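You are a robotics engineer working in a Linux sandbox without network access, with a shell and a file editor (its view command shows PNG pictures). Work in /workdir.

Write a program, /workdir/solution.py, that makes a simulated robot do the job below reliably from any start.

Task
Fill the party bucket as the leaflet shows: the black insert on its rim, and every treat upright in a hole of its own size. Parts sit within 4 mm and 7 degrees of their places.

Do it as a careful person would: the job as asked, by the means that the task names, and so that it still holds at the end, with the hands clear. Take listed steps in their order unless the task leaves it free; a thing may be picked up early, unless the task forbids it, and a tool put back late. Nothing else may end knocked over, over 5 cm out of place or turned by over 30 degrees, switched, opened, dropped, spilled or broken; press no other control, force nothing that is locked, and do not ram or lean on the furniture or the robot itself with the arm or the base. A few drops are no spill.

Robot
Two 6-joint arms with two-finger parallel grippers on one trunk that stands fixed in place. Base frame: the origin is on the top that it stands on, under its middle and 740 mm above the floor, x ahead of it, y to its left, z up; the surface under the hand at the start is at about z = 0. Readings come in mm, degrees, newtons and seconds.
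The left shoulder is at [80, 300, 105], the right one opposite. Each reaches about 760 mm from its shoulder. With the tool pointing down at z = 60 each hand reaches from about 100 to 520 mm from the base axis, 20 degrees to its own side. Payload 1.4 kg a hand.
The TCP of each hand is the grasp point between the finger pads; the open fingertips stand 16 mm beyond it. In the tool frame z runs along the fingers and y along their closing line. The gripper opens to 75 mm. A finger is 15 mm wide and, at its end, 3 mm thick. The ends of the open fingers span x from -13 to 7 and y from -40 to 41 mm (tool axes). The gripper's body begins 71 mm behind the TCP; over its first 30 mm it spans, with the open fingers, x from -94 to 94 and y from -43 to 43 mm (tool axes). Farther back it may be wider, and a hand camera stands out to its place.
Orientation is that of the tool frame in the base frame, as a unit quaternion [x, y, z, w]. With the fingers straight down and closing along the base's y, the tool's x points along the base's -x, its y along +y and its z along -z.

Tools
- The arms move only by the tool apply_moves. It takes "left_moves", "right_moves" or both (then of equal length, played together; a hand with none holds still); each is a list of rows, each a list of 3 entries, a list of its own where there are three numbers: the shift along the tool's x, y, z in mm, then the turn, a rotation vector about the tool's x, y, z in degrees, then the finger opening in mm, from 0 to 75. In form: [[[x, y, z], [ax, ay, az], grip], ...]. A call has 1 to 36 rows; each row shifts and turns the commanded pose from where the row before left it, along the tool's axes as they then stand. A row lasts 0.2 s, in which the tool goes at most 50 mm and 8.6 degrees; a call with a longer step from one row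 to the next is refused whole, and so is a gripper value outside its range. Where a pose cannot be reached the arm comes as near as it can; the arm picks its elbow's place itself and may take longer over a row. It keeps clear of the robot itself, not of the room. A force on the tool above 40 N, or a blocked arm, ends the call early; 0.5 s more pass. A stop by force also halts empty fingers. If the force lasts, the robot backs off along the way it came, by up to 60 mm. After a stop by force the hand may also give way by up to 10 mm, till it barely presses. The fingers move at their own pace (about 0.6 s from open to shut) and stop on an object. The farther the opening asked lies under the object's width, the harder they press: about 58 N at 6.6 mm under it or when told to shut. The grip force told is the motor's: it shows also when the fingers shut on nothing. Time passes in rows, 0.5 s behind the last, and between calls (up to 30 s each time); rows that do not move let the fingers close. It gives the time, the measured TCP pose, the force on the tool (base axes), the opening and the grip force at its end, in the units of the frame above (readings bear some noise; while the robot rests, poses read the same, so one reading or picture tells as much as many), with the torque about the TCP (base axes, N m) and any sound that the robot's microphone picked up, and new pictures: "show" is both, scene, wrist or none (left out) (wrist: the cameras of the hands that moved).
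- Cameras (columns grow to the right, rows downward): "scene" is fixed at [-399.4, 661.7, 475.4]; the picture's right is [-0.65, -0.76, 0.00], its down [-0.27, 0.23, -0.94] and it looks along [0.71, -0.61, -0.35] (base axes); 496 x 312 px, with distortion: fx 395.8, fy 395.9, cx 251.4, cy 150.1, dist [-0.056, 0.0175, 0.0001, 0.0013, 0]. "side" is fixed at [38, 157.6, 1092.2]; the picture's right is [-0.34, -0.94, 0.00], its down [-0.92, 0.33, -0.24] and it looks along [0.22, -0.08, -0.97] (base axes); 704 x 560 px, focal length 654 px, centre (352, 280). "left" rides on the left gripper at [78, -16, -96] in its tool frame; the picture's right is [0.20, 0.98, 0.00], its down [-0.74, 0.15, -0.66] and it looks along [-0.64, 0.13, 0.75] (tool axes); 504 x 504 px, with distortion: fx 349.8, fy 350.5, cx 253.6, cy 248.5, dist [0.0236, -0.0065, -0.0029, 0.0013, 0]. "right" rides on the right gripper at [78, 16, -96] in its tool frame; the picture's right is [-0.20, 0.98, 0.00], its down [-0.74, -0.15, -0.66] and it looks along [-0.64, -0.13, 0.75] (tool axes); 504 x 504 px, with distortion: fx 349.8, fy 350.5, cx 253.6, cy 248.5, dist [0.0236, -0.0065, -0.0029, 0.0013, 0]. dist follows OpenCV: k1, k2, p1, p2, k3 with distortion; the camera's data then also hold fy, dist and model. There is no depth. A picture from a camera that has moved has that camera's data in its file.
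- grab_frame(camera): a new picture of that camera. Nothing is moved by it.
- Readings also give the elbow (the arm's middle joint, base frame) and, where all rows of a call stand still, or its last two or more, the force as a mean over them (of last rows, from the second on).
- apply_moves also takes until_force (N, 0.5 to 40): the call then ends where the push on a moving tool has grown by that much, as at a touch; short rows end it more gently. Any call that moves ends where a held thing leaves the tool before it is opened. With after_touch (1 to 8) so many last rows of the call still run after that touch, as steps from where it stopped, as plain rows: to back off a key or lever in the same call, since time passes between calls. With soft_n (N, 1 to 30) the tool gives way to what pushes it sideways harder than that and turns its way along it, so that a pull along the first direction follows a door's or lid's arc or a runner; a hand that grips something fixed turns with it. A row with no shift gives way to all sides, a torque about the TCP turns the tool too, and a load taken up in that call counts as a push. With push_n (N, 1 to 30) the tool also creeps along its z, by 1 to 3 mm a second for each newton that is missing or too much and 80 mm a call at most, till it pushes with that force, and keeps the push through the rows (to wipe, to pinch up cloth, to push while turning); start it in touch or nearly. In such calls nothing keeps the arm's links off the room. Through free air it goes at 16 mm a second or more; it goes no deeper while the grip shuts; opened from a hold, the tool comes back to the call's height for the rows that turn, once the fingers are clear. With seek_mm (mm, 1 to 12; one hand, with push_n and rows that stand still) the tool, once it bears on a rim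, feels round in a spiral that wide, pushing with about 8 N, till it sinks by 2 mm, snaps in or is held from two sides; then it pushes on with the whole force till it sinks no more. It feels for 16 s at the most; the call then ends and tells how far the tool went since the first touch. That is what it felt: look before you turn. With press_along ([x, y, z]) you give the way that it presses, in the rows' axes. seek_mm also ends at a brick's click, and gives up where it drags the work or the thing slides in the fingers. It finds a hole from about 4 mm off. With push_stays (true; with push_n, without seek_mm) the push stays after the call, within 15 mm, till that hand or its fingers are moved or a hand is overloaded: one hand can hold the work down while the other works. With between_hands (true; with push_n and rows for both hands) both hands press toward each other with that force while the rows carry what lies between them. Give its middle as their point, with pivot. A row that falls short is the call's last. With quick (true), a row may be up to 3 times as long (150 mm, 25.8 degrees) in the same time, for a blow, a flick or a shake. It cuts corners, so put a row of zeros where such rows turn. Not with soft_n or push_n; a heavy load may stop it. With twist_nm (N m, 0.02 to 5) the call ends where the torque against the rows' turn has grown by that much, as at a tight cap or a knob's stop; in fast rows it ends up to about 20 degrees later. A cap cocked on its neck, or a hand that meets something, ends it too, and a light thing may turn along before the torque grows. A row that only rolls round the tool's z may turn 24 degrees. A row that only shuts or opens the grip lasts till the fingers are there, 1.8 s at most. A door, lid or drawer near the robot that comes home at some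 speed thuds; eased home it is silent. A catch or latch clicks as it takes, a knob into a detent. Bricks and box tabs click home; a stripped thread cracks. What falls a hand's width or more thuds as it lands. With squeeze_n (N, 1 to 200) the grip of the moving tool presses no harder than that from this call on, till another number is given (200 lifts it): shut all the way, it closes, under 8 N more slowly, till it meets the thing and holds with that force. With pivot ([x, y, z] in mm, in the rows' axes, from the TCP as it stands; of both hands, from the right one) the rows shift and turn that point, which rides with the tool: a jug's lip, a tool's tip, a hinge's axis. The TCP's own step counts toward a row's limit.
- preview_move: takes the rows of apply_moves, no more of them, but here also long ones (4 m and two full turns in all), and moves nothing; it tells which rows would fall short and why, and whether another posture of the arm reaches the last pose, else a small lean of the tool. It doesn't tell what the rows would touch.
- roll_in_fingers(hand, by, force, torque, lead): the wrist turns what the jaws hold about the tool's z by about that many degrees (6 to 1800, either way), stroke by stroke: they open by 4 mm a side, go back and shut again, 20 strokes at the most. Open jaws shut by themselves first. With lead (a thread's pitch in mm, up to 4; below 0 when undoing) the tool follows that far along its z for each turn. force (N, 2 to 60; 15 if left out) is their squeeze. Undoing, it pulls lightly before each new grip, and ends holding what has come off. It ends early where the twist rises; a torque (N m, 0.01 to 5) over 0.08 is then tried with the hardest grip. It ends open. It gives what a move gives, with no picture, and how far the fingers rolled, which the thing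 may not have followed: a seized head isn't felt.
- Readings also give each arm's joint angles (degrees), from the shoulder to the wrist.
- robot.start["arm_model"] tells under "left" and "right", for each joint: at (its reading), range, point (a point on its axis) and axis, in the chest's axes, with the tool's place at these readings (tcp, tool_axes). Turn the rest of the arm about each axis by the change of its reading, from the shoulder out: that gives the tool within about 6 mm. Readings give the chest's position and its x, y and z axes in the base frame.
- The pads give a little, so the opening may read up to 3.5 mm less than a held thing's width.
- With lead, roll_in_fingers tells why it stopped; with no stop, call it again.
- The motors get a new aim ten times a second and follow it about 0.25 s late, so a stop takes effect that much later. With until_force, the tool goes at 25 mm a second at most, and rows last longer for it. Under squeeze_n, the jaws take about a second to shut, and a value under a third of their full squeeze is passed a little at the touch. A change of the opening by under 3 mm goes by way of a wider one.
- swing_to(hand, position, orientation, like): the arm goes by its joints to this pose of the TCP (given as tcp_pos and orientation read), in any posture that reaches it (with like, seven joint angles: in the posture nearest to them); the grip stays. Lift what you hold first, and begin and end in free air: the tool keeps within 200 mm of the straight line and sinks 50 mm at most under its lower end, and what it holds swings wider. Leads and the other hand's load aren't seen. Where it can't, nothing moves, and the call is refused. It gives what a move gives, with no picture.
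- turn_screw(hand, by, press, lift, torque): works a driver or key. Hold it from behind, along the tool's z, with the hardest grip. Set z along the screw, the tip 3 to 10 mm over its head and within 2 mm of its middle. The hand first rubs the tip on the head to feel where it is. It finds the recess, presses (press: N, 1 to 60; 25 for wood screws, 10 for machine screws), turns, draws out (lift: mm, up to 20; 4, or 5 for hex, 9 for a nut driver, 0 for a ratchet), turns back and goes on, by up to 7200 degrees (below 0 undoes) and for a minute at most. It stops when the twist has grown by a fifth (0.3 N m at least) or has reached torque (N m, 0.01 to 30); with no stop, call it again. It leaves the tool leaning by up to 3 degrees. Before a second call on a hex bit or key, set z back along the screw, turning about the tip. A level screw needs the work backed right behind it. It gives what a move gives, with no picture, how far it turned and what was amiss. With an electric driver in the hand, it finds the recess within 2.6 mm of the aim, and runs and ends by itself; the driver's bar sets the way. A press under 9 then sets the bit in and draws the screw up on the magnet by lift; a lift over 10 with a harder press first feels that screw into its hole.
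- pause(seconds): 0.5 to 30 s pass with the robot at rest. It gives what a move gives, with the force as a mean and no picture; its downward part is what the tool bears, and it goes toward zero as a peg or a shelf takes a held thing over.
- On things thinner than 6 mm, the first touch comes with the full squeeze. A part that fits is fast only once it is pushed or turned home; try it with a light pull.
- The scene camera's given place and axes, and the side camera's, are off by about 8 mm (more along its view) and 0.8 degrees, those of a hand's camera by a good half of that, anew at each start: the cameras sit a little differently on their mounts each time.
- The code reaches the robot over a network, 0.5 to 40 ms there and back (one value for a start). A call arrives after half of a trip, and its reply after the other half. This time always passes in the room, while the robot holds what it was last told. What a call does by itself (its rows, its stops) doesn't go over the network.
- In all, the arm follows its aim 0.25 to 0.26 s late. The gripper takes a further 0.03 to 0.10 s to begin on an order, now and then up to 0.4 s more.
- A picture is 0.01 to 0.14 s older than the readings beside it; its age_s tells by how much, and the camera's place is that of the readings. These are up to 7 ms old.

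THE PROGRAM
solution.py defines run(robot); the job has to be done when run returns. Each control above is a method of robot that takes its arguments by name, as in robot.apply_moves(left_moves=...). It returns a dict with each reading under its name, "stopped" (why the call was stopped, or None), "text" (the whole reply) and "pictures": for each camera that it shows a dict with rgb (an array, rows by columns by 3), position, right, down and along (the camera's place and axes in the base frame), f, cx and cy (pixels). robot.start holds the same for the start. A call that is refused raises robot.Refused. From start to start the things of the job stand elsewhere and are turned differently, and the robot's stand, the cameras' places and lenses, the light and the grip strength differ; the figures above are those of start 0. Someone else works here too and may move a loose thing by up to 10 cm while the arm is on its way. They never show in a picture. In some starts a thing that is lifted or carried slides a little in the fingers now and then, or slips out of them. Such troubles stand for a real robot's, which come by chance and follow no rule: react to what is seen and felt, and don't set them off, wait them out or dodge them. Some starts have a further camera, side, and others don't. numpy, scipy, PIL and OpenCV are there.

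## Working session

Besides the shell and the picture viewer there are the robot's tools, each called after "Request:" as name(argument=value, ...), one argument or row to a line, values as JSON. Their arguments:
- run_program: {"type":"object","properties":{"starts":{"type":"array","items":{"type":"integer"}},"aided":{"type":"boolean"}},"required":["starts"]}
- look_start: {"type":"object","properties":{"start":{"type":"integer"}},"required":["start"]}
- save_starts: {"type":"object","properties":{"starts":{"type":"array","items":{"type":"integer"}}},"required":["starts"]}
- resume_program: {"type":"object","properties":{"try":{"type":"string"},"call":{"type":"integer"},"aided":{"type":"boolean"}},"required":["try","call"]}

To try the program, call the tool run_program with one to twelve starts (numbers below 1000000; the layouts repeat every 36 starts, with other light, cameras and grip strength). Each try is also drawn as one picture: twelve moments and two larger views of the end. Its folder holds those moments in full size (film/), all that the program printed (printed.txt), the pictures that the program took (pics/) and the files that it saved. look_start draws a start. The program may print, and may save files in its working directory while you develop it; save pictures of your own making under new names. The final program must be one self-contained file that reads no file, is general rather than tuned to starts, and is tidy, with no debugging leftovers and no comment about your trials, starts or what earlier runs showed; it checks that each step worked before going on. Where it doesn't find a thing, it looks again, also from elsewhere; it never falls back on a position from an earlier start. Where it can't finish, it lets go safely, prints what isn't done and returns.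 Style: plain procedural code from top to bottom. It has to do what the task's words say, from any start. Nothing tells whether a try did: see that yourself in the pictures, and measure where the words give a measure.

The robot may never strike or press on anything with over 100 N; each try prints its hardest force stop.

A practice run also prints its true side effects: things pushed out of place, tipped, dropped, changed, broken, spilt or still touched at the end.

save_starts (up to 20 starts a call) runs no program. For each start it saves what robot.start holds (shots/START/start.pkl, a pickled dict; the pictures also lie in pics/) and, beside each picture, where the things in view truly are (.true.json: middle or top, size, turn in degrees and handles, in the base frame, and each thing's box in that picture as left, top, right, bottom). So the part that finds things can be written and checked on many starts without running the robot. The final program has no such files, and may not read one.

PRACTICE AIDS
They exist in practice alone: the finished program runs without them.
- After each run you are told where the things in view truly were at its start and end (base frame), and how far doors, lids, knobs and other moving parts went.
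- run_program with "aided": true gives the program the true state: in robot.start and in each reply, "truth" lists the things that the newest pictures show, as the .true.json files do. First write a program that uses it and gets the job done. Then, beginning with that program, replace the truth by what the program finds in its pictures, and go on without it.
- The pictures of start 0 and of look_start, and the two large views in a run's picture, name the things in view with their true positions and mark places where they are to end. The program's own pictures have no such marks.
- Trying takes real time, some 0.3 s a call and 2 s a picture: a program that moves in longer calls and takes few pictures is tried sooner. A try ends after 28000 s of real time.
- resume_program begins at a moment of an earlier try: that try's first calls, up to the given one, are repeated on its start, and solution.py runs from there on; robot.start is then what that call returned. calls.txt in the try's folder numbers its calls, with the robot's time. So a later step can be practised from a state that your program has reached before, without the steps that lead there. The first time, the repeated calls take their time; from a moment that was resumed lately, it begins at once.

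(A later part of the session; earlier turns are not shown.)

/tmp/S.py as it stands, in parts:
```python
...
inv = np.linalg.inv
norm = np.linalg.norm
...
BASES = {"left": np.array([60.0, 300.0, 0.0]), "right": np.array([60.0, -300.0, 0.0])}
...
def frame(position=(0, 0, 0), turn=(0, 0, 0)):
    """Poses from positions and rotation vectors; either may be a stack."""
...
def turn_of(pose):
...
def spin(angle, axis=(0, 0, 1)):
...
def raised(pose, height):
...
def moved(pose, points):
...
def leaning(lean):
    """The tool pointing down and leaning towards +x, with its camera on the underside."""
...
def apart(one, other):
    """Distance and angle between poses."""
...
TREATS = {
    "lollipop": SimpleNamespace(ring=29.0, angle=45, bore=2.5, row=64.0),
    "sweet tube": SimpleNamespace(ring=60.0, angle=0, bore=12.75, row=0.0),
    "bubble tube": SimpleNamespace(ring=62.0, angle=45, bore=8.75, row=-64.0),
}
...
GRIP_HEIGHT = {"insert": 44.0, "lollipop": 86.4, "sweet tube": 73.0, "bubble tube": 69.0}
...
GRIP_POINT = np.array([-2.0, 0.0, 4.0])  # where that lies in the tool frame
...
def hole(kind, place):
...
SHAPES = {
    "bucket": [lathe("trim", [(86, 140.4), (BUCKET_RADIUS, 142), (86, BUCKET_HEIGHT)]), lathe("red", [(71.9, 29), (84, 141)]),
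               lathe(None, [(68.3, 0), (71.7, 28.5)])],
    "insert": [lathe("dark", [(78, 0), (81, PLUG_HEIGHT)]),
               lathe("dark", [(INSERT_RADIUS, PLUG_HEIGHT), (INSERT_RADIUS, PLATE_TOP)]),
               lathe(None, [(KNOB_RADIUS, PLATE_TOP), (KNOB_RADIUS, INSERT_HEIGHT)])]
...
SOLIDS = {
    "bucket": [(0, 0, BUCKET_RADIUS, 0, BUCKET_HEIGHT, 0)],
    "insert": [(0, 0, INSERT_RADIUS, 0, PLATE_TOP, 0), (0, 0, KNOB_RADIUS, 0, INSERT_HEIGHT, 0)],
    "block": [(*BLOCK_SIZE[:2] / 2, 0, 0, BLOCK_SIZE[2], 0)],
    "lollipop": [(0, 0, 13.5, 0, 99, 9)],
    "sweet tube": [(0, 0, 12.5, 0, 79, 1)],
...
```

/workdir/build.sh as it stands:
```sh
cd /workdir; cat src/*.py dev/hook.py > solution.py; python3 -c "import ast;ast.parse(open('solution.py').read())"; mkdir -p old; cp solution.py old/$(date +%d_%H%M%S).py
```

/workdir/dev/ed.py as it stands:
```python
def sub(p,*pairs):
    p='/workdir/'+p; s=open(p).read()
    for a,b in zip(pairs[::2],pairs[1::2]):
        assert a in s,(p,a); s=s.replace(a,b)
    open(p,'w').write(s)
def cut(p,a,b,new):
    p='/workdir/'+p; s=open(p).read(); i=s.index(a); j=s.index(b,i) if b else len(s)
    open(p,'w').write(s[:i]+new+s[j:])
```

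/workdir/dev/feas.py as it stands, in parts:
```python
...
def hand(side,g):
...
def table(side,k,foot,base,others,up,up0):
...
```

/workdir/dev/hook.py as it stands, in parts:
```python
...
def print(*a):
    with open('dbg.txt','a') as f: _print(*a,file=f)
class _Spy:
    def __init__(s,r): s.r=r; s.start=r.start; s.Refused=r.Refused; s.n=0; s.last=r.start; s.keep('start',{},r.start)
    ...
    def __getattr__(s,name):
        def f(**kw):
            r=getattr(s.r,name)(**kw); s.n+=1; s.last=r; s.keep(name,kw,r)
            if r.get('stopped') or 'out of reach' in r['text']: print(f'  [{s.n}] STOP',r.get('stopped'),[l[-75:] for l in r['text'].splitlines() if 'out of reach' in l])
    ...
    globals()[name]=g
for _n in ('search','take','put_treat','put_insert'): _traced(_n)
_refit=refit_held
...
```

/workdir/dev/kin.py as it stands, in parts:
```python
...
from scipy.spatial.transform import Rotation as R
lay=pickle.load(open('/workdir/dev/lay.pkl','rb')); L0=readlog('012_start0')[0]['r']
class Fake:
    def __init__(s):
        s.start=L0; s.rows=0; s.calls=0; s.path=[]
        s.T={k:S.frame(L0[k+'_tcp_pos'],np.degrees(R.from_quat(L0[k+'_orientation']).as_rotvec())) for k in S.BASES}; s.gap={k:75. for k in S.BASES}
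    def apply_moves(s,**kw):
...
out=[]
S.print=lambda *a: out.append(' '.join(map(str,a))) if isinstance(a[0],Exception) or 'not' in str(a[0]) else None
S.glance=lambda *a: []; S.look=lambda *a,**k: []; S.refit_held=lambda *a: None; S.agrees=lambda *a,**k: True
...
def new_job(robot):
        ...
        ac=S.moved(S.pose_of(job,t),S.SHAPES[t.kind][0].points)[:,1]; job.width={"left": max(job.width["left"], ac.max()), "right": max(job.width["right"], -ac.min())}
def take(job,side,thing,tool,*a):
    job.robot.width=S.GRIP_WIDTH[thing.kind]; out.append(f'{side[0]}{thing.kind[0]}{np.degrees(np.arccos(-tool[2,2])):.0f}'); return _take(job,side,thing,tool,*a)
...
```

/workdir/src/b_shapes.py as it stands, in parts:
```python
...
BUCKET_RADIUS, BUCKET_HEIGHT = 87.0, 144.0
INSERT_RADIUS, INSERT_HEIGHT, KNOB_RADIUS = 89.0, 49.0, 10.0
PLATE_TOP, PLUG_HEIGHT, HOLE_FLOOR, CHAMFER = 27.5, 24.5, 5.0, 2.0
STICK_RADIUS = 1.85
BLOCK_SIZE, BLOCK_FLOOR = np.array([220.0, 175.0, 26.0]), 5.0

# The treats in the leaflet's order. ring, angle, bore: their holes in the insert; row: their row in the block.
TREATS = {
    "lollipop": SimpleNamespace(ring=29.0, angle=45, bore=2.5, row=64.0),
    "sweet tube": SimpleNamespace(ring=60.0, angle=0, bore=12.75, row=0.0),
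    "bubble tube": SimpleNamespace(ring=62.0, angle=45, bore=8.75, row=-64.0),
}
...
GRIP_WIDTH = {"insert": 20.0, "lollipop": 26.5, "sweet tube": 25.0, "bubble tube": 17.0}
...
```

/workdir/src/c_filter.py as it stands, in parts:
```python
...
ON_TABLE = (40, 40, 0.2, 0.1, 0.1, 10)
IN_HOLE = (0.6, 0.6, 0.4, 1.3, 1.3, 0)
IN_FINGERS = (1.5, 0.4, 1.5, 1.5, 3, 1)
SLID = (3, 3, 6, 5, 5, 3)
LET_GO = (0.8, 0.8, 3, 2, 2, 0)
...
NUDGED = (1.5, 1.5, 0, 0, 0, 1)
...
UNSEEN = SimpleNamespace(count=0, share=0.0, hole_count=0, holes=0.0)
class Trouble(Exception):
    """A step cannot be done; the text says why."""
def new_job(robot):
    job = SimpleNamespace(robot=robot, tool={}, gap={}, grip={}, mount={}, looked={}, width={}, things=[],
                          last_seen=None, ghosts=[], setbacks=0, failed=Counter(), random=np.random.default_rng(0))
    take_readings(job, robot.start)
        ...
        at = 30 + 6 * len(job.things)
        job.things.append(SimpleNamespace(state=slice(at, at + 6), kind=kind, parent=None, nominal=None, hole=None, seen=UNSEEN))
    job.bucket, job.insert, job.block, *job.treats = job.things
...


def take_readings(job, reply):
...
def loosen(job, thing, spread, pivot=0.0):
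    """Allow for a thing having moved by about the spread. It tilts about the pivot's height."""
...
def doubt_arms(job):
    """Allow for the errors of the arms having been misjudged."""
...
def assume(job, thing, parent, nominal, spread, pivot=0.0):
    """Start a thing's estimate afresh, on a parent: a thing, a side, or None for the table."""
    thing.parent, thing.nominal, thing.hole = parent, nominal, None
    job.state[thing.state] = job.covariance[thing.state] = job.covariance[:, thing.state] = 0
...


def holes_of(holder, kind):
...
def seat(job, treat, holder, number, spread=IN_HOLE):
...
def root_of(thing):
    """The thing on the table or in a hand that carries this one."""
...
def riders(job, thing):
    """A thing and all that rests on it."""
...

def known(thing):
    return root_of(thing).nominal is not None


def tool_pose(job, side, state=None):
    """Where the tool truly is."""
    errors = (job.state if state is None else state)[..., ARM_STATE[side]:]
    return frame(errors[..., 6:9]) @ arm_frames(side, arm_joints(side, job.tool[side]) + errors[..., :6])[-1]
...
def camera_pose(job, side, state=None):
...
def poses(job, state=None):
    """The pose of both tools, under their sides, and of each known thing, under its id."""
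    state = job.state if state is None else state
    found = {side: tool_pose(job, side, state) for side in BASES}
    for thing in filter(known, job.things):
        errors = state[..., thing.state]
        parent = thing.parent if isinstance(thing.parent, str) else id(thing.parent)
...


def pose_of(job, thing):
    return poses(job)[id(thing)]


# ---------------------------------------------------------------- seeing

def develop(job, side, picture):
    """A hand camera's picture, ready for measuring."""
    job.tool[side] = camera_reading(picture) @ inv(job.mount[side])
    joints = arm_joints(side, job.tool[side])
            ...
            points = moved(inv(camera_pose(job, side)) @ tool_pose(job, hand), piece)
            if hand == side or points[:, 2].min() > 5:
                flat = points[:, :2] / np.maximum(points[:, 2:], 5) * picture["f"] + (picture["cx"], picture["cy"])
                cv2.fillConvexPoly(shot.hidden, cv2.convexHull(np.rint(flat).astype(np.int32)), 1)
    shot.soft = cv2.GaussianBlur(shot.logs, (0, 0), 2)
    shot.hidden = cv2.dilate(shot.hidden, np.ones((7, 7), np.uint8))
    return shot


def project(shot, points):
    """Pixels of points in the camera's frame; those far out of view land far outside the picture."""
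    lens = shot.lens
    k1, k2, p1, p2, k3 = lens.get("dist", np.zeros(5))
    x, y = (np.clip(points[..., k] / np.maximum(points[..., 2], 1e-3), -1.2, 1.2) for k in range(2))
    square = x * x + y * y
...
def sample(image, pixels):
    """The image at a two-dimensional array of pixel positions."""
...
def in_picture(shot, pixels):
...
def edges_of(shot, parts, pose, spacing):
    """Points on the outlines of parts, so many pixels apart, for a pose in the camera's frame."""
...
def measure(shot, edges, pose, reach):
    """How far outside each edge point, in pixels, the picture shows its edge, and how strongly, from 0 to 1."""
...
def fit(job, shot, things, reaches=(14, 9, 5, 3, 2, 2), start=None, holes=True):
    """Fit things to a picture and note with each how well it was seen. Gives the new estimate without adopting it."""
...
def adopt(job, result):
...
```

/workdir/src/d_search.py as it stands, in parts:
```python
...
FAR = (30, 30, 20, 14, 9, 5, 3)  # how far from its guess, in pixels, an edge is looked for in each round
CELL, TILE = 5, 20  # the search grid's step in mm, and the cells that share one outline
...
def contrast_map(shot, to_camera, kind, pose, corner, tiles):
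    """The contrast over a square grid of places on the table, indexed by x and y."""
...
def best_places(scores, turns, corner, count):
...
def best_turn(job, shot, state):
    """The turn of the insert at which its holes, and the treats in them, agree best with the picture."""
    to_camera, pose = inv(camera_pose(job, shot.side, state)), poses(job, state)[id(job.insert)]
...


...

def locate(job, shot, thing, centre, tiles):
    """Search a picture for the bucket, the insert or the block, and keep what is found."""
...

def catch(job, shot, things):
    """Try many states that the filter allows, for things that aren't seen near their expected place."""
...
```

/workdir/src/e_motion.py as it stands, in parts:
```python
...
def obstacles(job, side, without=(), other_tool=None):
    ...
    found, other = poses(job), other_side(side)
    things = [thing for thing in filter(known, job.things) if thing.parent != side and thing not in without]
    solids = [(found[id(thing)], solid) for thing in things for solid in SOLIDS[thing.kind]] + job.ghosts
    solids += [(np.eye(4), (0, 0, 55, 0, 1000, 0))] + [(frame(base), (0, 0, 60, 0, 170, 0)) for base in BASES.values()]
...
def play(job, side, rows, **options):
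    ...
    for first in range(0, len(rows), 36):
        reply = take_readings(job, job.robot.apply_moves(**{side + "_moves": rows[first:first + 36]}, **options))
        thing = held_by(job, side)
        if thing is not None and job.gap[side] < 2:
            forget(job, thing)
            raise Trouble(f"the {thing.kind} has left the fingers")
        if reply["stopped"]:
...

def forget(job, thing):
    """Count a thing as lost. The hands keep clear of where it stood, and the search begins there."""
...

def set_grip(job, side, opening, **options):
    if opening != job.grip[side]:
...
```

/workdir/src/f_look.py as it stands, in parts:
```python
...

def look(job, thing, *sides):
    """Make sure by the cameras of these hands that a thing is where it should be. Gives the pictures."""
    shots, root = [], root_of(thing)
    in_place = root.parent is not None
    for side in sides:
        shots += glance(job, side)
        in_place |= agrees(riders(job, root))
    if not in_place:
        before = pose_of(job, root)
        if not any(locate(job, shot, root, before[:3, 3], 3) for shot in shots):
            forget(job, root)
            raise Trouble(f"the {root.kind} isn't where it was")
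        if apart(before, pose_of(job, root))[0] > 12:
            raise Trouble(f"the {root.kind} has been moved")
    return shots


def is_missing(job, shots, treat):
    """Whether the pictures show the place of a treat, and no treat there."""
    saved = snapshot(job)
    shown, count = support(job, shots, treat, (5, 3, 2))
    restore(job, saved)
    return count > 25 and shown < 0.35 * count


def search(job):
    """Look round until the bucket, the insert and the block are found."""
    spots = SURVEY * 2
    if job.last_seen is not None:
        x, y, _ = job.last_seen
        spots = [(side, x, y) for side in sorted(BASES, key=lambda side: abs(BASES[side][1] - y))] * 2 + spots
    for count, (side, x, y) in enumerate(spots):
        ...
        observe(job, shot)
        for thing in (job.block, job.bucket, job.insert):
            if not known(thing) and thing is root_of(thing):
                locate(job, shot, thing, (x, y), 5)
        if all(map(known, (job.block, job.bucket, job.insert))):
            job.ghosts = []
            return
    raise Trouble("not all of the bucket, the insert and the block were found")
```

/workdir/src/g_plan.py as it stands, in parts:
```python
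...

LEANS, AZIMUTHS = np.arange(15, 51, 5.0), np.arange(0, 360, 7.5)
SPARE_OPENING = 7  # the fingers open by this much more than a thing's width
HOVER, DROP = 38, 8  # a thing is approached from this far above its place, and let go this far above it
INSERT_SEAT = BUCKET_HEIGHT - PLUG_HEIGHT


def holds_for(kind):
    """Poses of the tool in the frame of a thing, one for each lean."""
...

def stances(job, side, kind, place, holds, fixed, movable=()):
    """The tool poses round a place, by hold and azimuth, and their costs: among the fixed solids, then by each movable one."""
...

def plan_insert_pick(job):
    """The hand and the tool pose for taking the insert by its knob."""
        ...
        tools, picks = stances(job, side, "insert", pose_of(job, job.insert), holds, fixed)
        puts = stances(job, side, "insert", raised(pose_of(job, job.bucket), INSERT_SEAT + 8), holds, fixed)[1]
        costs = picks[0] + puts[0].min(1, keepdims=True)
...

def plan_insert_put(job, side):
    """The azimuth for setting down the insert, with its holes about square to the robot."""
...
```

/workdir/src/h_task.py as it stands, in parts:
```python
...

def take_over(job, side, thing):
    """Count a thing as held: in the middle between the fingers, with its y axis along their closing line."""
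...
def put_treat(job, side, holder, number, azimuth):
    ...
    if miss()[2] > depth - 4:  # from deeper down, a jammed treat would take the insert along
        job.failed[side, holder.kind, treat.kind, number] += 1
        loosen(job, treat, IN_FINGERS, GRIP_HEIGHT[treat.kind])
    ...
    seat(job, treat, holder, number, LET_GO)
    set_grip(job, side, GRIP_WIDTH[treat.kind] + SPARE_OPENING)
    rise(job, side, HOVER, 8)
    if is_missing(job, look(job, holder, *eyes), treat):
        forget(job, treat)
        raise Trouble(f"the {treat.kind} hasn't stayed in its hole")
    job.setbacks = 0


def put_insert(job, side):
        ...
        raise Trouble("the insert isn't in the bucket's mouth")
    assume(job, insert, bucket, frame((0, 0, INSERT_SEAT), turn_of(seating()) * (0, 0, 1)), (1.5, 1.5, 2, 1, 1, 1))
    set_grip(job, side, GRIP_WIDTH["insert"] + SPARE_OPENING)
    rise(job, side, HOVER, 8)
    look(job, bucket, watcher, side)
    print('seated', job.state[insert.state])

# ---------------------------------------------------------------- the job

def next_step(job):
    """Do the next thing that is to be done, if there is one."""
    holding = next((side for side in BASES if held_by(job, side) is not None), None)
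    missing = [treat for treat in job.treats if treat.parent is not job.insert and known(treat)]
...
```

View /tmp/v.png

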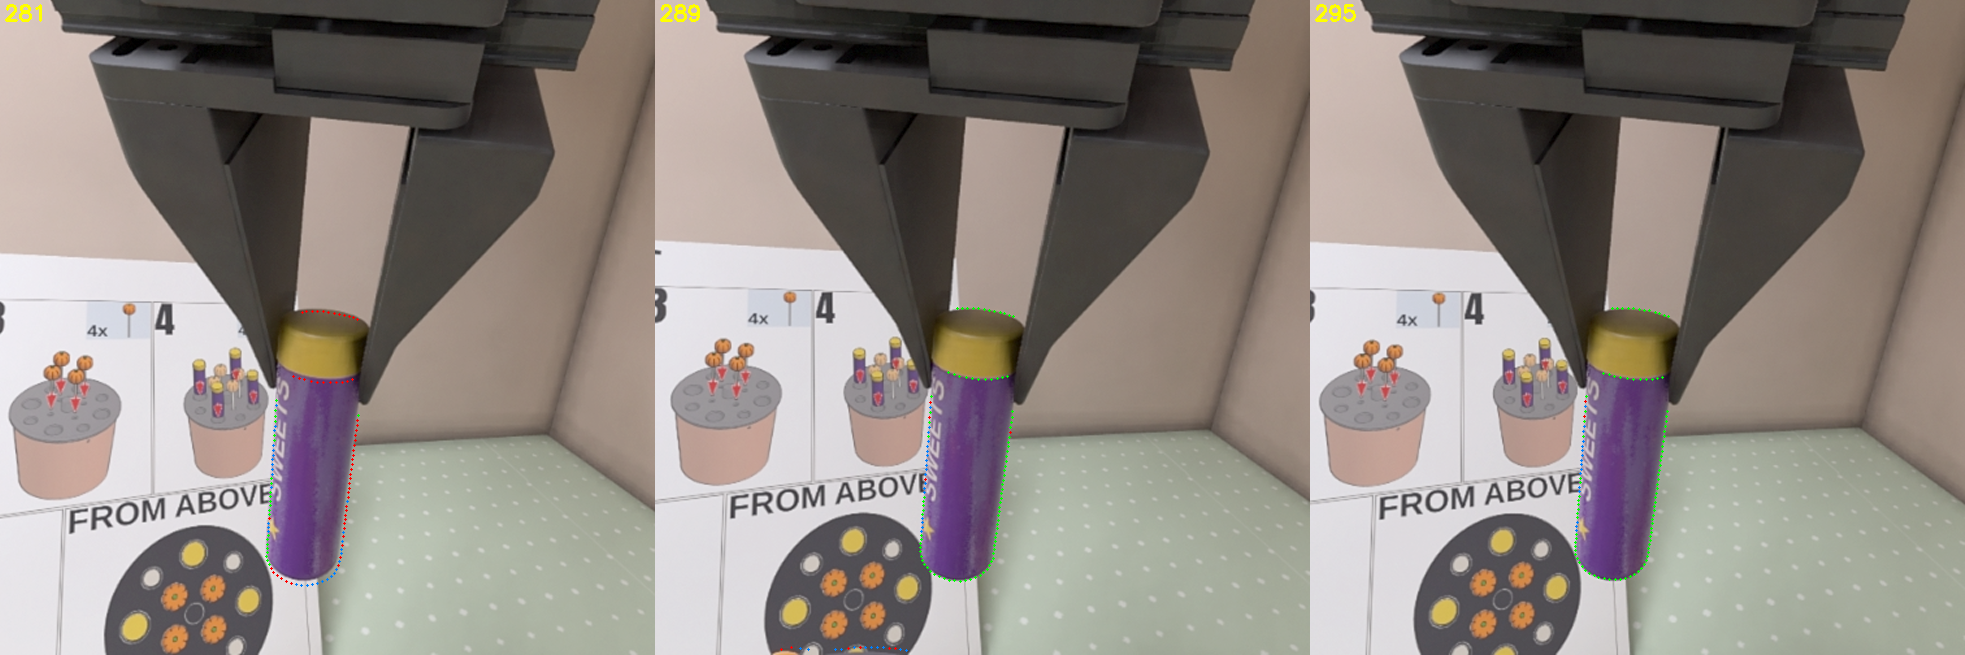

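```bash
cd /workdir/dev && export OMP_NUM_THREADS=1 OPENBLAS_NUM_THREADS=1 && cat > /tmp/e.py <<'E'
import sys; sys.path.insert(0,'/workdir/dev')
from ed import *
sub('src/c_filter.py','last_seen=None, ghosts=[], setbacks=0,','setbacks=0,','hole=None, seen=UNSEEN','hole=None, lost=True, seen=UNSEEN',
'thing.parent, thing.nominal, thing.hole = parent, nominal, None','thing.parent, thing.nominal, thing.hole, thing.lost = parent, nominal, None, False',
'''def known(thing):
    return root_of(thing).nominal is not None
''','''def known(thing):
    return not root_of(thing).lost


def was_seen(thing):
    return root_of(thing).nominal is not None
''','''under their sides, and of each known thing, under its id."""''','''under their sides, and the latest known pose of each thing, under its id."""''',
'''    for thing in filter(known, job.things):
        errors = state[..., thing.state]''','''    for thing in filter(was_seen, job.things):
        errors = state[..., thing.state]''',
'''def pose_of(job, thing):
    return poses(job)[id(thing)]
''','''def pose_of(job, thing):
    return poses(job)[id(thing)]


def forget(job, thing):
    """Count a thing as lost. Its last pose is kept only to begin the search there and to keep clear of it."""
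    assume(job, thing, None, pose_of(job, thing), np.zeros(6))
    thing.lost = True
''')
cut('src/e_motion.py','def forget(','def set_grip','')
sub('src/e_motion.py',' + job.ghosts','','''    things = [thing for thing in filter(known, job.things) if thing.parent != side and thing not in without]
''','''    things = [thing for thing in filter(was_seen, job.things)
              if thing.parent != side and thing not in without and not (thing.lost and thing.kind in TREATS)]
''')
sub('src/d_search.py','''    """The turn of the insert at which its holes, and the treats in them, agree best with the picture."""''','''    """The turn of the insert, but for quarter turns, at which its holes and its treats agree best with the picture."""''')
cut('src/d_search.py','def locate(','def catch','''def evidence(things):
    """How much the latest fit speaks for the things being there."""
    return sum(thing.seen.count * (thing.seen.share - 0.5) for thing in things)


def locate(job, shot, thing, centre, tiles):
    """Search a picture for the bucket, the insert or the block, and keep the best that is found."""
    saved, things, finds = snapshot(job), riders(job, thing), []
    before = pose_of(job, thing) if was_seen(thing) else None
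    for guess in guesses(job, shot, thing, centre, tiles):
        assume(job, thing, None, guess, ON_TABLE)
        start = fit(job, shot, [each for each in things if each.kind not in TREATS or thing is job.block], FAR, holes=False).state
        place = poses(job, start)[id(thing)]
        place = frame(place[:3, 3] * (1, 1, 0), turn_of(place) * (0, 0, 1))
        if thing is job.block:
            turns = np.array([0, 180])
        else:
            turns = best_turn(job, shot, start) + np.arange(0, 360, 90) if job.insert in things else np.zeros(1)
        start[thing.state] = 0
        for pose in place @ spin(turns):
            assume(job, thing, None, pose, ON_TABLE)
            result = fit(job, shot, things, start=start)
            if agrees(things) and result.surprise < 8:
                adopt(job, result)
                finds.append((evidence(things) - (0 if before is None else apart(before, pose)[1] / 6), snapshot(job)))
            restore(job, saved)
        if finds:
            restore(job, max(finds, key=lambda find: find[0])[1])
            across = moved(pose_of(job, thing), SHAPES[thing.kind][0].points)[:, 1]
            job.width = {"left": max(job.width["left"], across.max()), "right": max(job.width["right"], -across.min())}
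            return True
    return False


''')
cut('src/f_look.py','def look(','def is_missing','''def look(job, thing, *sides):
    """Make sure by the cameras of these hands that a thing is where it should be. Gives the pictures."""
    shots, root, in_view = [], root_of(thing), 0
    in_place, before = root.parent is not None, pose_of(job, root)
    for side in sides:
        shots += glance(job, side)
        in_place |= agrees(riders(job, root))
        in_view = max(in_view, sum(rider.seen.count for rider in riders(job, root)))
    helper = other_side(sides[0])
    if not in_place and in_view < 150 and len(sides) == 1 and held_by(job, helper) is None:
        if go_to_view(job, helper, pose_of(job, thing)[:3, 3], 320):
            shots += glance(job, helper)
            in_place = agrees(riders(job, root))
            rest(job, helper)
    if not in_place:
        if root.kind in TREATS or not any(locate(job, shot, root, before[:3, 3], 3) for shot in shots):
            forget(job, root)
            raise Trouble(f"the {root.kind} isn't where it was")
        if apart(before, pose_of(job, root))[0] > 12:
            raise Trouble(f"the {root.kind} has been moved")
    return shots


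''')
sub('src/f_look.py','''            job.ghosts = []
''','','''    if job.last_seen is not None:
        x, y, _ = job.last_seen
        spots = [''','''    for thing in (job.block, job.bucket, job.insert):
      if thing.lost and was_seen(thing):
        x, y, _ = pose_of(job, thing)[:3, 3]
        spots = [''')
E
python /tmp/e.py; grep -n "last_seen" ../src/*
```

```text
(no output)
```

```bash
cd /workdir/dev && export OMP_NUM_THREADS=1 OPENBLAS_NUM_THREADS=1 && cat > /tmp/e.py <<'E'
import sys; sys.path.insert(0,'/workdir/dev')
from ed import *
sub('src/b_shapes.py','''row: their row in the block.
''','''row: their row in the block;
# middle: the height of the middle of their coloured part; slope: how far they rise when lying.
''','row=64.0)','row=64.0, middle=86.4, slope=7.5)','row=0.0)','row=0.0, middle=39.5, slope=0)','row=-64.0)','row=-64.0, middle=31.4, slope=0)',
'''STICK_RADIUS = 1.85
''','''INSERT_SEAT = BUCKET_HEIGHT - PLUG_HEIGHT
STICK_RADIUS = 1.85
''')
sub('src/g_plan.py','''INSERT_SEAT = BUCKET_HEIGHT - PLUG_HEIGHT
''','')
sub('src/c_filter.py','''IN_FINGERS =''','''ON_RIM = (1.5, 1.5, 2, 1, 1, 1)
LYING = (4, 8, 8, 10, 6, 0)
IN_FINGERS =''','''    assume(job, thing, None, pose_of(job, thing), np.zeros(6))
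''','''    pose = pose_of(job, thing)
    assume(job, thing, None, raised(pose, -pose[2, 3]), np.zeros(6))
''','setbacks=0,','setbacks=0, given_up=[], taken_at=None,',
'''def known(thing):''','''def level_at(job, place):
    """The height of the surface at a place: the top of the insert, of the block, or the table."""
    on_insert, on_block = (inv(pose_of(job, holder))[:2] @ (*place[:2], 0, 1) for holder in (job.insert, job.block))
    if norm(on_insert) < INSERT_RADIUS:
        return INSERT_SEAT + PLATE_TOP
    return BLOCK_SIZE[2] * (np.abs(on_block) < BLOCK_SIZE[:2] / 2).all()


def known(thing):''','''            if hand == side or points[:, 2].min() > 5:
                flat = points[:, :2] / np.maximum(points[:, 2:], 5) * picture["f"] + (picture["cx"], picture["cy"])
                cv2.fillConvexPoly(shot.hidden, cv2.convexHull(np.rint(flat).astype(np.int32)), 1)
    shot.soft = cv2.GaussianBlur(shot.logs, (0, 0), 2)
    shot.hidden = cv2.dilate(shot.hidden, np.ones((7, 7), np.uint8))
    return shot
''','''            if hand == side or points[:, 2].min() > 5:
                hide(shot, points)
    shot.soft = cv2.GaussianBlur(shot.logs, (0, 0), 2)
    return shot


def hide(shot, points):
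    """Leave a convex piece, given in the camera's frame, out of all measuring."""
    flat = points[:, :2] / np.maximum(points[:, 2:], 5) * shot.lens["f"] + (shot.lens["cx"], shot.lens["cy"])
    hull = cv2.convexHull(np.rint(flat).astype(np.int32))
    cv2.fillConvexPoly(shot.hidden, hull, 1)
    cv2.polylines(shot.hidden, [hull], True, 1, 7)
''')
sub('src/d_search.py','''def catch(''','''def locate_on_rim(job, shot):
    """Search a picture for the insert where it may have fallen into its place."""
    saved = snapshot(job)
    assume(job, job.insert, job.bucket, frame((0, 0, INSERT_SEAT)), ON_RIM)
    if not (locate(job, shot, job.bucket, pose_of(job, job.bucket)[:3, 3], 2) and agrees([job.insert])):
        restore(job, saved)


def lying_guesses(job, shot, treat, centre):
    """Where a treat may lie on the table, the block or the insert, as poses of the middle of its coloured part."""
    to_camera, kind, places = inv(camera_pose(job, shot.side)), TREATS[treat.kind], []
    shot = SimpleNamespace(**{**vars(shot), "hidden": shot.hidden.copy()})
    for other in filter(known, job.treats):
        for part in SHAPES[other.kind] if other.kind == treat.kind else ():
            points = moved(to_camera @ pose_of(job, other), part.points)
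            if points[:, 2].min() > 5:
                hide(shot, points)
    turns = spin(np.arange(0, 360, 15.0) if kind.slope == 0 else np.zeros(1)) @ spin(90 - kind.slope, (0, 1, 0))
    for middle, tiles in ((centre, 5), (pose_of(job, job.block)[:2, 3], 3), (pose_of(job, job.insert)[:2, 3], 2)):
        level, corner = level_at(job, middle) * (tiles < 5), np.asarray(middle) - CELL * TILE * tiles / 2
        poses_here = raised(turns, level + GRIP_WIDTH[treat.kind] / 2)
        scores = [contrast_map(shot, to_camera, treat.kind, pose @ frame((0, 0, -kind.middle)), corner, tiles) for pose in poses_here]
        places += [(score, pose) for score, pose in best_places(scores, poses_here, corner, 6) if level_at(job, pose[:, 3]) == level]
    return [pose for score, pose in sorted(places, key=lambda place: -place[0])[:4] if score > 0.2]


def best_direction(job, shot, treat, pose):
    """The pose of a lying treat, turned about the middle of its coloured part till its whole outline fits best."""
    to_camera, pivot = inv(camera_pose(job, shot.side)), frame(pose[:3] @ (0, 0, TREATS[treat.kind].middle, 1))
    turned, scores = pivot @ spin(np.arange(0, 360, 5.0)) @ inv(pivot) @ pose, []
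    for seen_as in to_camera @ turned:
        edges = edges_of(shot, SHAPES[treat.kind], seen_as, 4)
        pixels = project(shot, moved(seen_as, edges.points))
        shown = in_picture(shot, pixels) & (sample(shot.hidden, pixels[None])[0] == 0)
        scores.append((measure(shot, edges, seen_as, 4)[1] * shown).mean())
    return turned[np.argmax(scores)]


def locate_treat(job, shot, treat, centre):
    """Search a picture for a dropped treat, in the free holes and lying about, and keep the best that is found."""
    saved, finds = snapshot(job), []

    def weigh(reaches):
        result = fit(job, shot, [treat], reaches)
        if treat.seen.count > 25 and treat.seen.share > 0.6 and result.surprise < 5:
            adopt(job, result)
            finds.append((evidence([treat]) * (1 if treat.hole is None else 1.3), snapshot(job)))
        restore(job, saved)

    for holder, number in itertools.product((job.insert, job.block), range(4)):
        if not any(other.parent is holder and other.hole == number and other.kind == treat.kind for other in job.treats):
            seat(job, treat, holder, number, LET_GO)
            weigh((9, 5, 3, 2, 2))
    for guess in lying_guesses(job, shot, treat, centre):
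        assume(job, treat, None, guess @ frame((0, 0, -TREATS[treat.kind].middle)), LYING, TREATS[treat.kind].middle)
        pose = poses(job, fit(job, shot, [treat], (9, 5, 3)).state)[id(treat)]
        assume(job, treat, None, best_direction(job, shot, treat, pose), LYING, TREATS[treat.kind].middle)
        weigh((9, 5, 3, 2, 2))
    if finds:
        restore(job, max(finds, key=lambda find: find[0])[1])


def catch(''')
cut('src/f_look.py','def search(',None,'''def look_round(job, thing):
    """Yield pictures, with the spots that they show: first of where a thing was last seen, then of the whole table."""
    spots = SURVEY
    if was_seen(thing):
        x, y, _ = pose_of(job, thing)[:3, 3]
        spots = sorted([(side, x, y) for side in BASES] + spots, key=lambda spot: np.hypot(spot[1] - x, spot[2] - y) + abs(BASES[spot[0]][1] - y) / 5)
    for count, (side, x, y) in enumerate(spots * 2):
        if held_by(job, side) is None:
            if held_by(job, other_side(side)) is None:
                rest(job, other_side(side))
            if go_to_view(job, side, np.array([x, y, 50.0]), 350, min(count / 6, 2)):
                yield glance(job, side)[0], (x, y)


def search(job):
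    """Find the bucket, the insert and the block."""
    wanted = [thing for thing in (job.block, job.bucket, job.insert) if thing.lost]
    for shot, spot in look_round(job, wanted[0]):
        for thing in wanted:
            if thing.lost and not locate(job, shot, thing, spot, 5) and thing is job.insert and was_seen(thing) and known(job.bucket):
                locate_on_rim(job, shot)
        if all(map(known, wanted)):
            return
    raise Trouble("the " + " and the ".join(thing.kind for thing in wanted if thing.lost) + " can't be found")


def search_treat(job, treat):
    """Find a dropped treat. What one picture suggests has to be borne out by a closer one."""
    last = pose_of(job, treat)
    for shot, spot in look_round(job, treat):
        locate_treat(job, shot, treat, spot)
        if known(treat) and go_to_view(job, shot.side, pose_of(job, treat)[:3] @ (0, 0, 50, 1), 220, 1.0):
            glance(job, shot.side)
            if treat.seen.count > 25 and treat.seen.share > 0.55:
                return
        assume(job, treat, None, last, np.zeros(6))
        forget(job, treat)
    job.given_up.append(treat)
    raise Trouble(f"a {treat.kind} can't be found")


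def inspect(job):
    """Look at the filled bucket from both sides. A treat that neither hand sees in its hole counts as lost."""
    shots = []
    for side in BASES:
        rest(job, other_side(side))
        if go_to_view(job, side, pose_of(job, job.insert)[:3] @ (0, 0, 50, 1), 280):
            shots += look(job, job.insert, side)
            for treat in riders(job, job.insert)[1:]:
                if is_missing(job, shots[-1:], treat):
                    forget(job, treat)
''')
E
python /tmp/e.py; sed -n '/^def plan_treats/,$p' ../src/g_plan.py | head -5
```

```text
def plan_treats(job, kind):
    """The first step of the cheapest series of transfers that brings all treats of a kind into the insert.

    Gives (side, treat, tool pose) to take a treat, or (holder, hole, azimuth) to put down the one in hand.
    """
```

```bash
cd /workdir/dev && export OMP_NUM_THREADS=1 OPENBLAS_NUM_THREADS=1 && cat > /tmp/e.py <<'E'
import sys; sys.path.insert(0,'/workdir/dev')
from ed import *
sub('src/f_look.py','''    """Look at the filled bucket from both sides. A treat that neither hand sees in its hole counts as lost."""
    shots = []
''','''    """Look at the filled bucket from both sides. A treat that isn't seen in its hole counts as lost."""
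''','''            shots += look(job, job.insert, side)
''','''            shots = look(job, job.insert, side)
''','''                if is_missing(job, shots[-1:], treat):
                    forget(job, treat)
''','''                if is_missing(job, shots[:1], treat):
                    forget(job, treat)
    job.inspected = True
''')
sub('src/c_filter.py','taken_at=None,','taken_at=None, inspected=False,')
sub('src/g_plan.py','''LEANS, AZIMUTHS = np.arange(15, 51, 5.0), np.arange(0, 360, 7.5)
''','''LEANS, AZIMUTHS = np.arange(15, 51, 5.0), np.arange(0, 360, 7.5)
WIDE_LEANS = np.array([-75, -68, -62, -56, 25, 40, 50, 56, 62, 68, 75.0])  # for a treat that lies about
''')
cut('src/g_plan.py','def holds_for','def stances','''def holds_for(kind, loose=False):
    """Poses of the tool in the frame of a thing, one for each lean. A loose treat is held nearer the fingertips."""
    point = GRIP_POINT + (0, 0, loose * (15 - GRIP_WIDTH[kind] / 2))
    return frame((0, 0, GRIP_HEIGHT[kind])) @ leaning(WIDE_LEANS if loose else LEANS) @ frame(-point)


''')
cut('src/g_plan.py','def plan_insert_pick','def plan_insert_put','''def plan_grip(job, thing):
    """The hand and the tool pose for gripping a thing, such that the hand can also hold it at its place in the bucket."""
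    options, holds, place = [], holds_for(thing.kind), pose_of(job, thing)
    target = raised(pose_of(job, job.bucket), INSERT_SEAT + DROP) if thing is job.insert else place
    for side in BASES:
        fixed = fixed_for(job, side, [thing])
        tools, picks = stances(job, side, thing.kind, place, holds, fixed)
        costs = picks[0] + stances(job, side, thing.kind, target, holds, fixed)[1][0].min(1, keepdims=True)
        options.append((costs.min(), side, tools.reshape(-1, 4, 4)[costs.argmin()]))
    cost, side, tool = min(options, key=lambda option: option[0])
    if cost == np.inf:
        raise Trouble(f"no hand reaches both the {thing.kind} and its place")
    return side, thing, tool


''')
sub('src/g_plan.py','INSERT_SEAT + 8)','INSERT_SEAT + DROP)')
cut('src/g_plan.py','def plan_treats',None,'''def plan_treats(job, treat):
    """The first step of the cheapest series of transfers that brings the treats of this one's kind into the insert.

    Gives (side, treat, tool pose) to take a treat, or (holder, hole, azimuth) to put down the one in hand.
    A state is the set of filled places: 0 to 3 in the insert, 4 to 7 in the block.
    """
    kind = treat.kind
    places = [(holder, number) for holder in (job.insert, job.block) for number in range(4)]
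    feet = [pose_of(job, holder) @ holes_of(holder, kind)[number] for holder, number in places]
    filled = {places.index((each.parent, each.hole)): each for each in job.treats if each.kind == kind and each.hole is not None}
    fixed = {side: fixed_for(job, side, [treat, *filled.values()]) for side in BASES}
    columns = [(foot, SOLIDS[kind][0]) for foot in feet]

    def costs_at(side, place, holds):
        return stances(job, side, kind, place, holds, fixed[side], columns)

    def put_costs(side, k, holds):
        return costs_at(side, raised(feet[k], DROP), holds)[1] + job.failed[side, kind, places[k][0].kind, places[k][1]]

    def among(costs, standing):
        return costs[[0] + [k + 1 for k in standing]].max(0)

    start, order, queue, reached = frozenset(filled), itertools.count(), [], set()
    if treat.hole is not None:
        queue.append((0.0, next(order), start, None))
    elif treat.parent is None:
        holds = holds_for(kind, loose=True)
        for side, k in itertools.product(BASES, set(range(8)) - start):
            tools, costs = costs_at(side, pose_of(job, treat), holds)
            costs = among(costs, start) + among(put_costs(side, k, holds), start).min(1, keepdims=True)
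            queue.append((costs.min(), next(order), start | {k}, (side, treat, tools.reshape(-1, 4, 4)[costs.argmin()])))
    else:
        for k in set(range(8)) - start:
            costs = among(put_costs(treat.parent, k, hold_of(job, treat)[None]), start)[0]
            queue.append((costs.min() + 3 * (k > 3), next(order), start | {k}, (*places[k], AZIMUTHS[costs.argmin()])))
    heapq.heapify(queue)
    picks = {(side, k): costs_at(side, feet[k], holds_for(kind)) for side in BASES for k in range(8)}
    puts = {(side, k): put_costs(side, k, holds_for(kind)) for side in BASES for k in range(8)}
    while queue and queue[0][0] < np.inf:
        cost, _, state, first = heapq.heappop(queue)
        if max(state) < 4:
            return first
        if state in reached:
            continue
        reached.add(state)
        for side, source, target in itertools.product(BASES, state, set(range(8)) - state):
            tools, costs = picks[side, source]
            standing = state - {source}
            costs = among(costs, standing) + among(puts[side, target], standing).min(1, keepdims=True)
            step = first or (side, filled[source], tools.reshape(-1, 4, 4)[costs.argmin()])
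            heapq.heappush(queue, (cost + 2 + 20 * (source < 4) + costs.min(), next(order), standing | {target}, step))
    raise Trouble(f"no way to bring each {kind} into the insert")


''')
cut('src/h_task.py','def take(','def take_over','''def grip(job, side, thing, tool):
    """Grip a thing with the tool at about this pose."""
    offset, width = frame(-grip_place(job, thing)) @ tool, GRIP_WIDTH[thing.kind]

    def goal(height):
        return raised(frame(grip_place(job, thing)) @ offset, height)

    rest(job, other_side(side))
    set_grip(job, side, width + SPARE_OPENING)
    travel(job, side, stand_off(job, side, goal(HOVER)))
    look(job, thing, side)
    travel(job, side, goal(HOVER))
    if is_missing(job, look(job, thing, side), thing):
        forget(job, thing)
        raise Trouble(f"a {thing.kind} isn't where it was")
    settle(job, side, goal(22), GRIP_POINT, 1.2)
    go(job, side, goal(10), 6)
    settle(job, side, goal(0), GRIP_POINT, 1.2)
    set_grip(job, side, 0, squeeze_n=200 if thing is job.insert else 30)
    loosen(job, root_of(thing), NUDGED)
    if abs(job.gap[side] - width + 1.5) > 3.5:
        set_grip(job, side, max(job.gap[side], width) + SPARE_OPENING)
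        raise Trouble(f"the fingers missed the {thing.kind}")
    job.taken_at = tool_pose(job, side)


def take(job, side, thing, tool):
    grip(job, side, thing, tool)
    take_over(job, side, thing)
    rise(job, side, 26, 6)
    rise(job, side, CARRY_HEIGHT - pose_of(job, thing)[2, 3])


def let_go(job, side, thing):
    set_grip(job, side, GRIP_WIDTH[thing.kind] + SPARE_OPENING)
    rise(job, side, HOVER, 8)


def push_home(job, side, thing, tool):
    """Grip a thing that has stuck above its seat, and push it down."""
    grip(job, side, thing, tool)
    lower(job, side, raised(tool_pose(job, side), -job.state[thing.state][2] - 2))
    job.state[thing.state] = 0
    loosen(job, thing, LET_GO)
    let_go(job, side, thing)
    look(job, thing, side)
    if not is_home(job, thing):
        raise Trouble(f"the {thing.kind} still stands too high")


def put_back(job, side):
    """Return what a hand holds to where it was taken."""
    thing = held_by(job, side)
    rest(job, other_side(side))
    travel(job, side, raised(job.taken_at, HOVER))
    lower(job, side, job.taken_at)
    forget(job, thing)
    let_go(job, side, thing)


''')
sub('src/h_task.py','job.failed[side, holder.kind, treat.kind, number]','job.failed[side, treat.kind, holder.kind, number]',
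'''    set_grip(job, side, GRIP_WIDTH[treat.kind] + SPARE_OPENING)
    rise(job, side, HOVER, 8)
''','''    job.inspected = False
    let_go(job, side, treat)
''','''    set_grip(job, side, GRIP_WIDTH["insert"] + SPARE_OPENING)
    rise(job, side, HOVER, 8)
''','''    let_go(job, side, insert)
''','(1.5, 1.5, 2, 1, 1, 1))','ON_RIM)','''    job.setbacks = 0
''','''    if holder is job.insert:
        job.setbacks = 0
''')
cut('src/h_task.py','def next_step',None,'''def is_home(job, thing):
    """Whether the insert sits on the rim, or a treat on the floor of a hole in the insert."""
    errors = job.state[thing.state]
    if thing is job.insert:
        return thing.parent is job.bucket and errors[2] < 3 and norm(errors[3:5]) < 3
    return thing.parent is job.insert and errors[2] < 3.5


def holding_side(job):
    return next((side for side in BASES if held_by(job, side) is not None), None)


def next_step(job):
    """Do the next thing that is to be done, if there is one."""
    side = holding_side(job)
    todo = [treat for treat in job.treats if not is_home(job, treat) and not any(treat is each for each in job.given_up)]
    todo.sort(key=lambda treat: treat.parent is job.block)
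    if not all(map(known, (job.bucket, job.insert, job.block))):
        search(job)
    elif side and job.insert.parent == side:
        put_insert(job, side)
    elif side:
        put_treat(job, side, *plan_treats(job, held_by(job, side)))
    elif job.insert.parent is None:
        take(job, *plan_grip(job, job.insert))
    elif not is_home(job, job.insert):
        push_home(job, *plan_grip(job, job.insert))
    elif todo and todo[0].lost:
        search_treat(job, todo[0])
    elif todo and todo[0].parent is job.insert:
        push_home(job, *plan_grip(job, todo[0]))
    elif todo:
        take(job, *plan_treats(job, todo[0]))
    elif not job.inspected:
        inspect(job)
    else:
        return False
    return True


def get_ready(job, side):
    """Find a camera's place on its hand by the fingers, and lift the hand above everything on the table."""
    shot = develop(job, side, job.robot.start["pictures"][side])
    adopt(job, fit(job, shot, [SimpleNamespace(kind="fingers")], FAR + (2, 2)))
    above = tool_pose(job, side) @ spin(-18, (0, 1, 0))
    above[2, 3] = 195
    go(job, side, above)


def step_back(job, side):
    if tool_pose(job, side)[2, 3] < 300:
        rise(job, side, 40)


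def attempt(step, job, *arguments):
    """Run a step. Gives its result, or None after a trouble."""
    try:
        return step(job, *arguments)
    except Trouble as trouble:
        print(f"Trouble: {trouble}.")
        return None


def run(robot):
    job = new_job(robot)
    for side in BASES:
        attempt(get_ready, job, side)
    for _ in range(MOST_STEPS):
        outcome = attempt(next_step, job)
        if outcome is False or job.setbacks > MOST_SETBACKS:
            break
        if outcome is None:
            job.setbacks += 1
            doubt_arms(job)
            for side in BASES:
                attempt(step_back, job, side)
    if holding_side(job):
        attempt(put_back, job, holding_side(job))
    for side in BASES:
        attempt(rest, job, side)
    undone = Counter(thing.kind for thing in [job.insert] + job.treats if not is_home(job, thing))
    if undone:
        print("Not in place: " + ", ".join(f"{count} x {kind}" for kind, count in undone.items()) + ".")
    else:
        print("The insert is on the rim and every treat stands in its hole.")


''')
sub('src/h_task.py','''# ---------------------------------------------------------------- the job
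''','''# ---------------------------------------------------------------- the job

MOST_STEPS, MOST_SETBACKS = 120, 12  # in all, and troubles since a treat last went into the insert

''')
sub('src/e_motion.py','''        reply = take_readings(job, job.robot.apply_moves(**{side + "_moves": rows[first:first + 36]}, **options))
''','''        try:
            reply = take_readings(job, job.robot.apply_moves(**{side + "_moves": rows[first:first + 36]}, **options))
        except job.robot.Refused as refusal:
            raise Trouble(f"a move of the {side} hand was refused: {refusal}") from refusal
''')
sub('dev/hook.py',"('search','take','put_treat','put_insert')","('search','take','put_treat','put_insert','search_treat','push_home','put_back','inspect')",
'''            r=getattr(s.r,name)(**kw); s.n+=1;''','''            if _DROPS: _drop(s,kw)
            r=getattr(s.r,name)(**kw); s.n+=1;''','''class _Spy:''','''_DROPS=0; _DR={'carry':0,'thing':None,'rng':None}
def _drop(s,kw):
    job=_JOB[0]; side=holding_side(job)
    if _DR['rng'] is None: _DR['rng']=np.random.default_rng(int(s.start['pictures']['left']['rgb'].sum())); _DR['which']=set(_DR['rng'].choice(np.arange(2,15),_DROPS,replace=False))
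    if side is None: _DR['thing']=None; return
    if _DR['thing'] is None: _DR['thing']=1; _DR['carry']+=1; _DR['left']=int(_DR['rng'].integers(4,30)) if _DR['carry'] in _DR['which'] else None
    rows=kw.get(side+'_moves')
    if rows and _DR['left'] is not None:
        if _DR['left']<len(rows) and len(rows)<=28:
            k=_DR['left']; g=job.gap[side]+8; rows[k:k]=[[[0,0,0],[0,0,0],g]]*3; rows+=[[[0,0,0],[0,0,0],0.]]*5; _DR['left']=None; print(f'DROP {s.n+1}',held_by(job,side).kind)
        else: _DR['left']=max(0,_DR['left']-len(rows))
class _Spy:''')
sub('dev/kin.py',"class Fake:\n","class Fake:\n    Refused=KeyboardInterrupt\n","if isinstance(a[0],Exception) or 'not' in str(a[0])","if 'Trouble' in str(a[0]) or 'Not' in str(a[0])")
E
python /tmp/e.py; python kin.py 0; cat ../build.sh
```

```text
0 12 calls 265 rows 1390 stops 3 slow 0.6 cpu 27 li25 ll30 ll40 rl40 ll35 ls30 ls30 ls25 ls40 lb25 rb35 lb35 lb40
cd /workdir; cat src/*.py dev/hook.py > solution.py; python3 -c "import ast;ast.parse(open('solution.py').read())"; mkdir -p old; cp solution.py old/$(date +%d_%H%M%S).py
```

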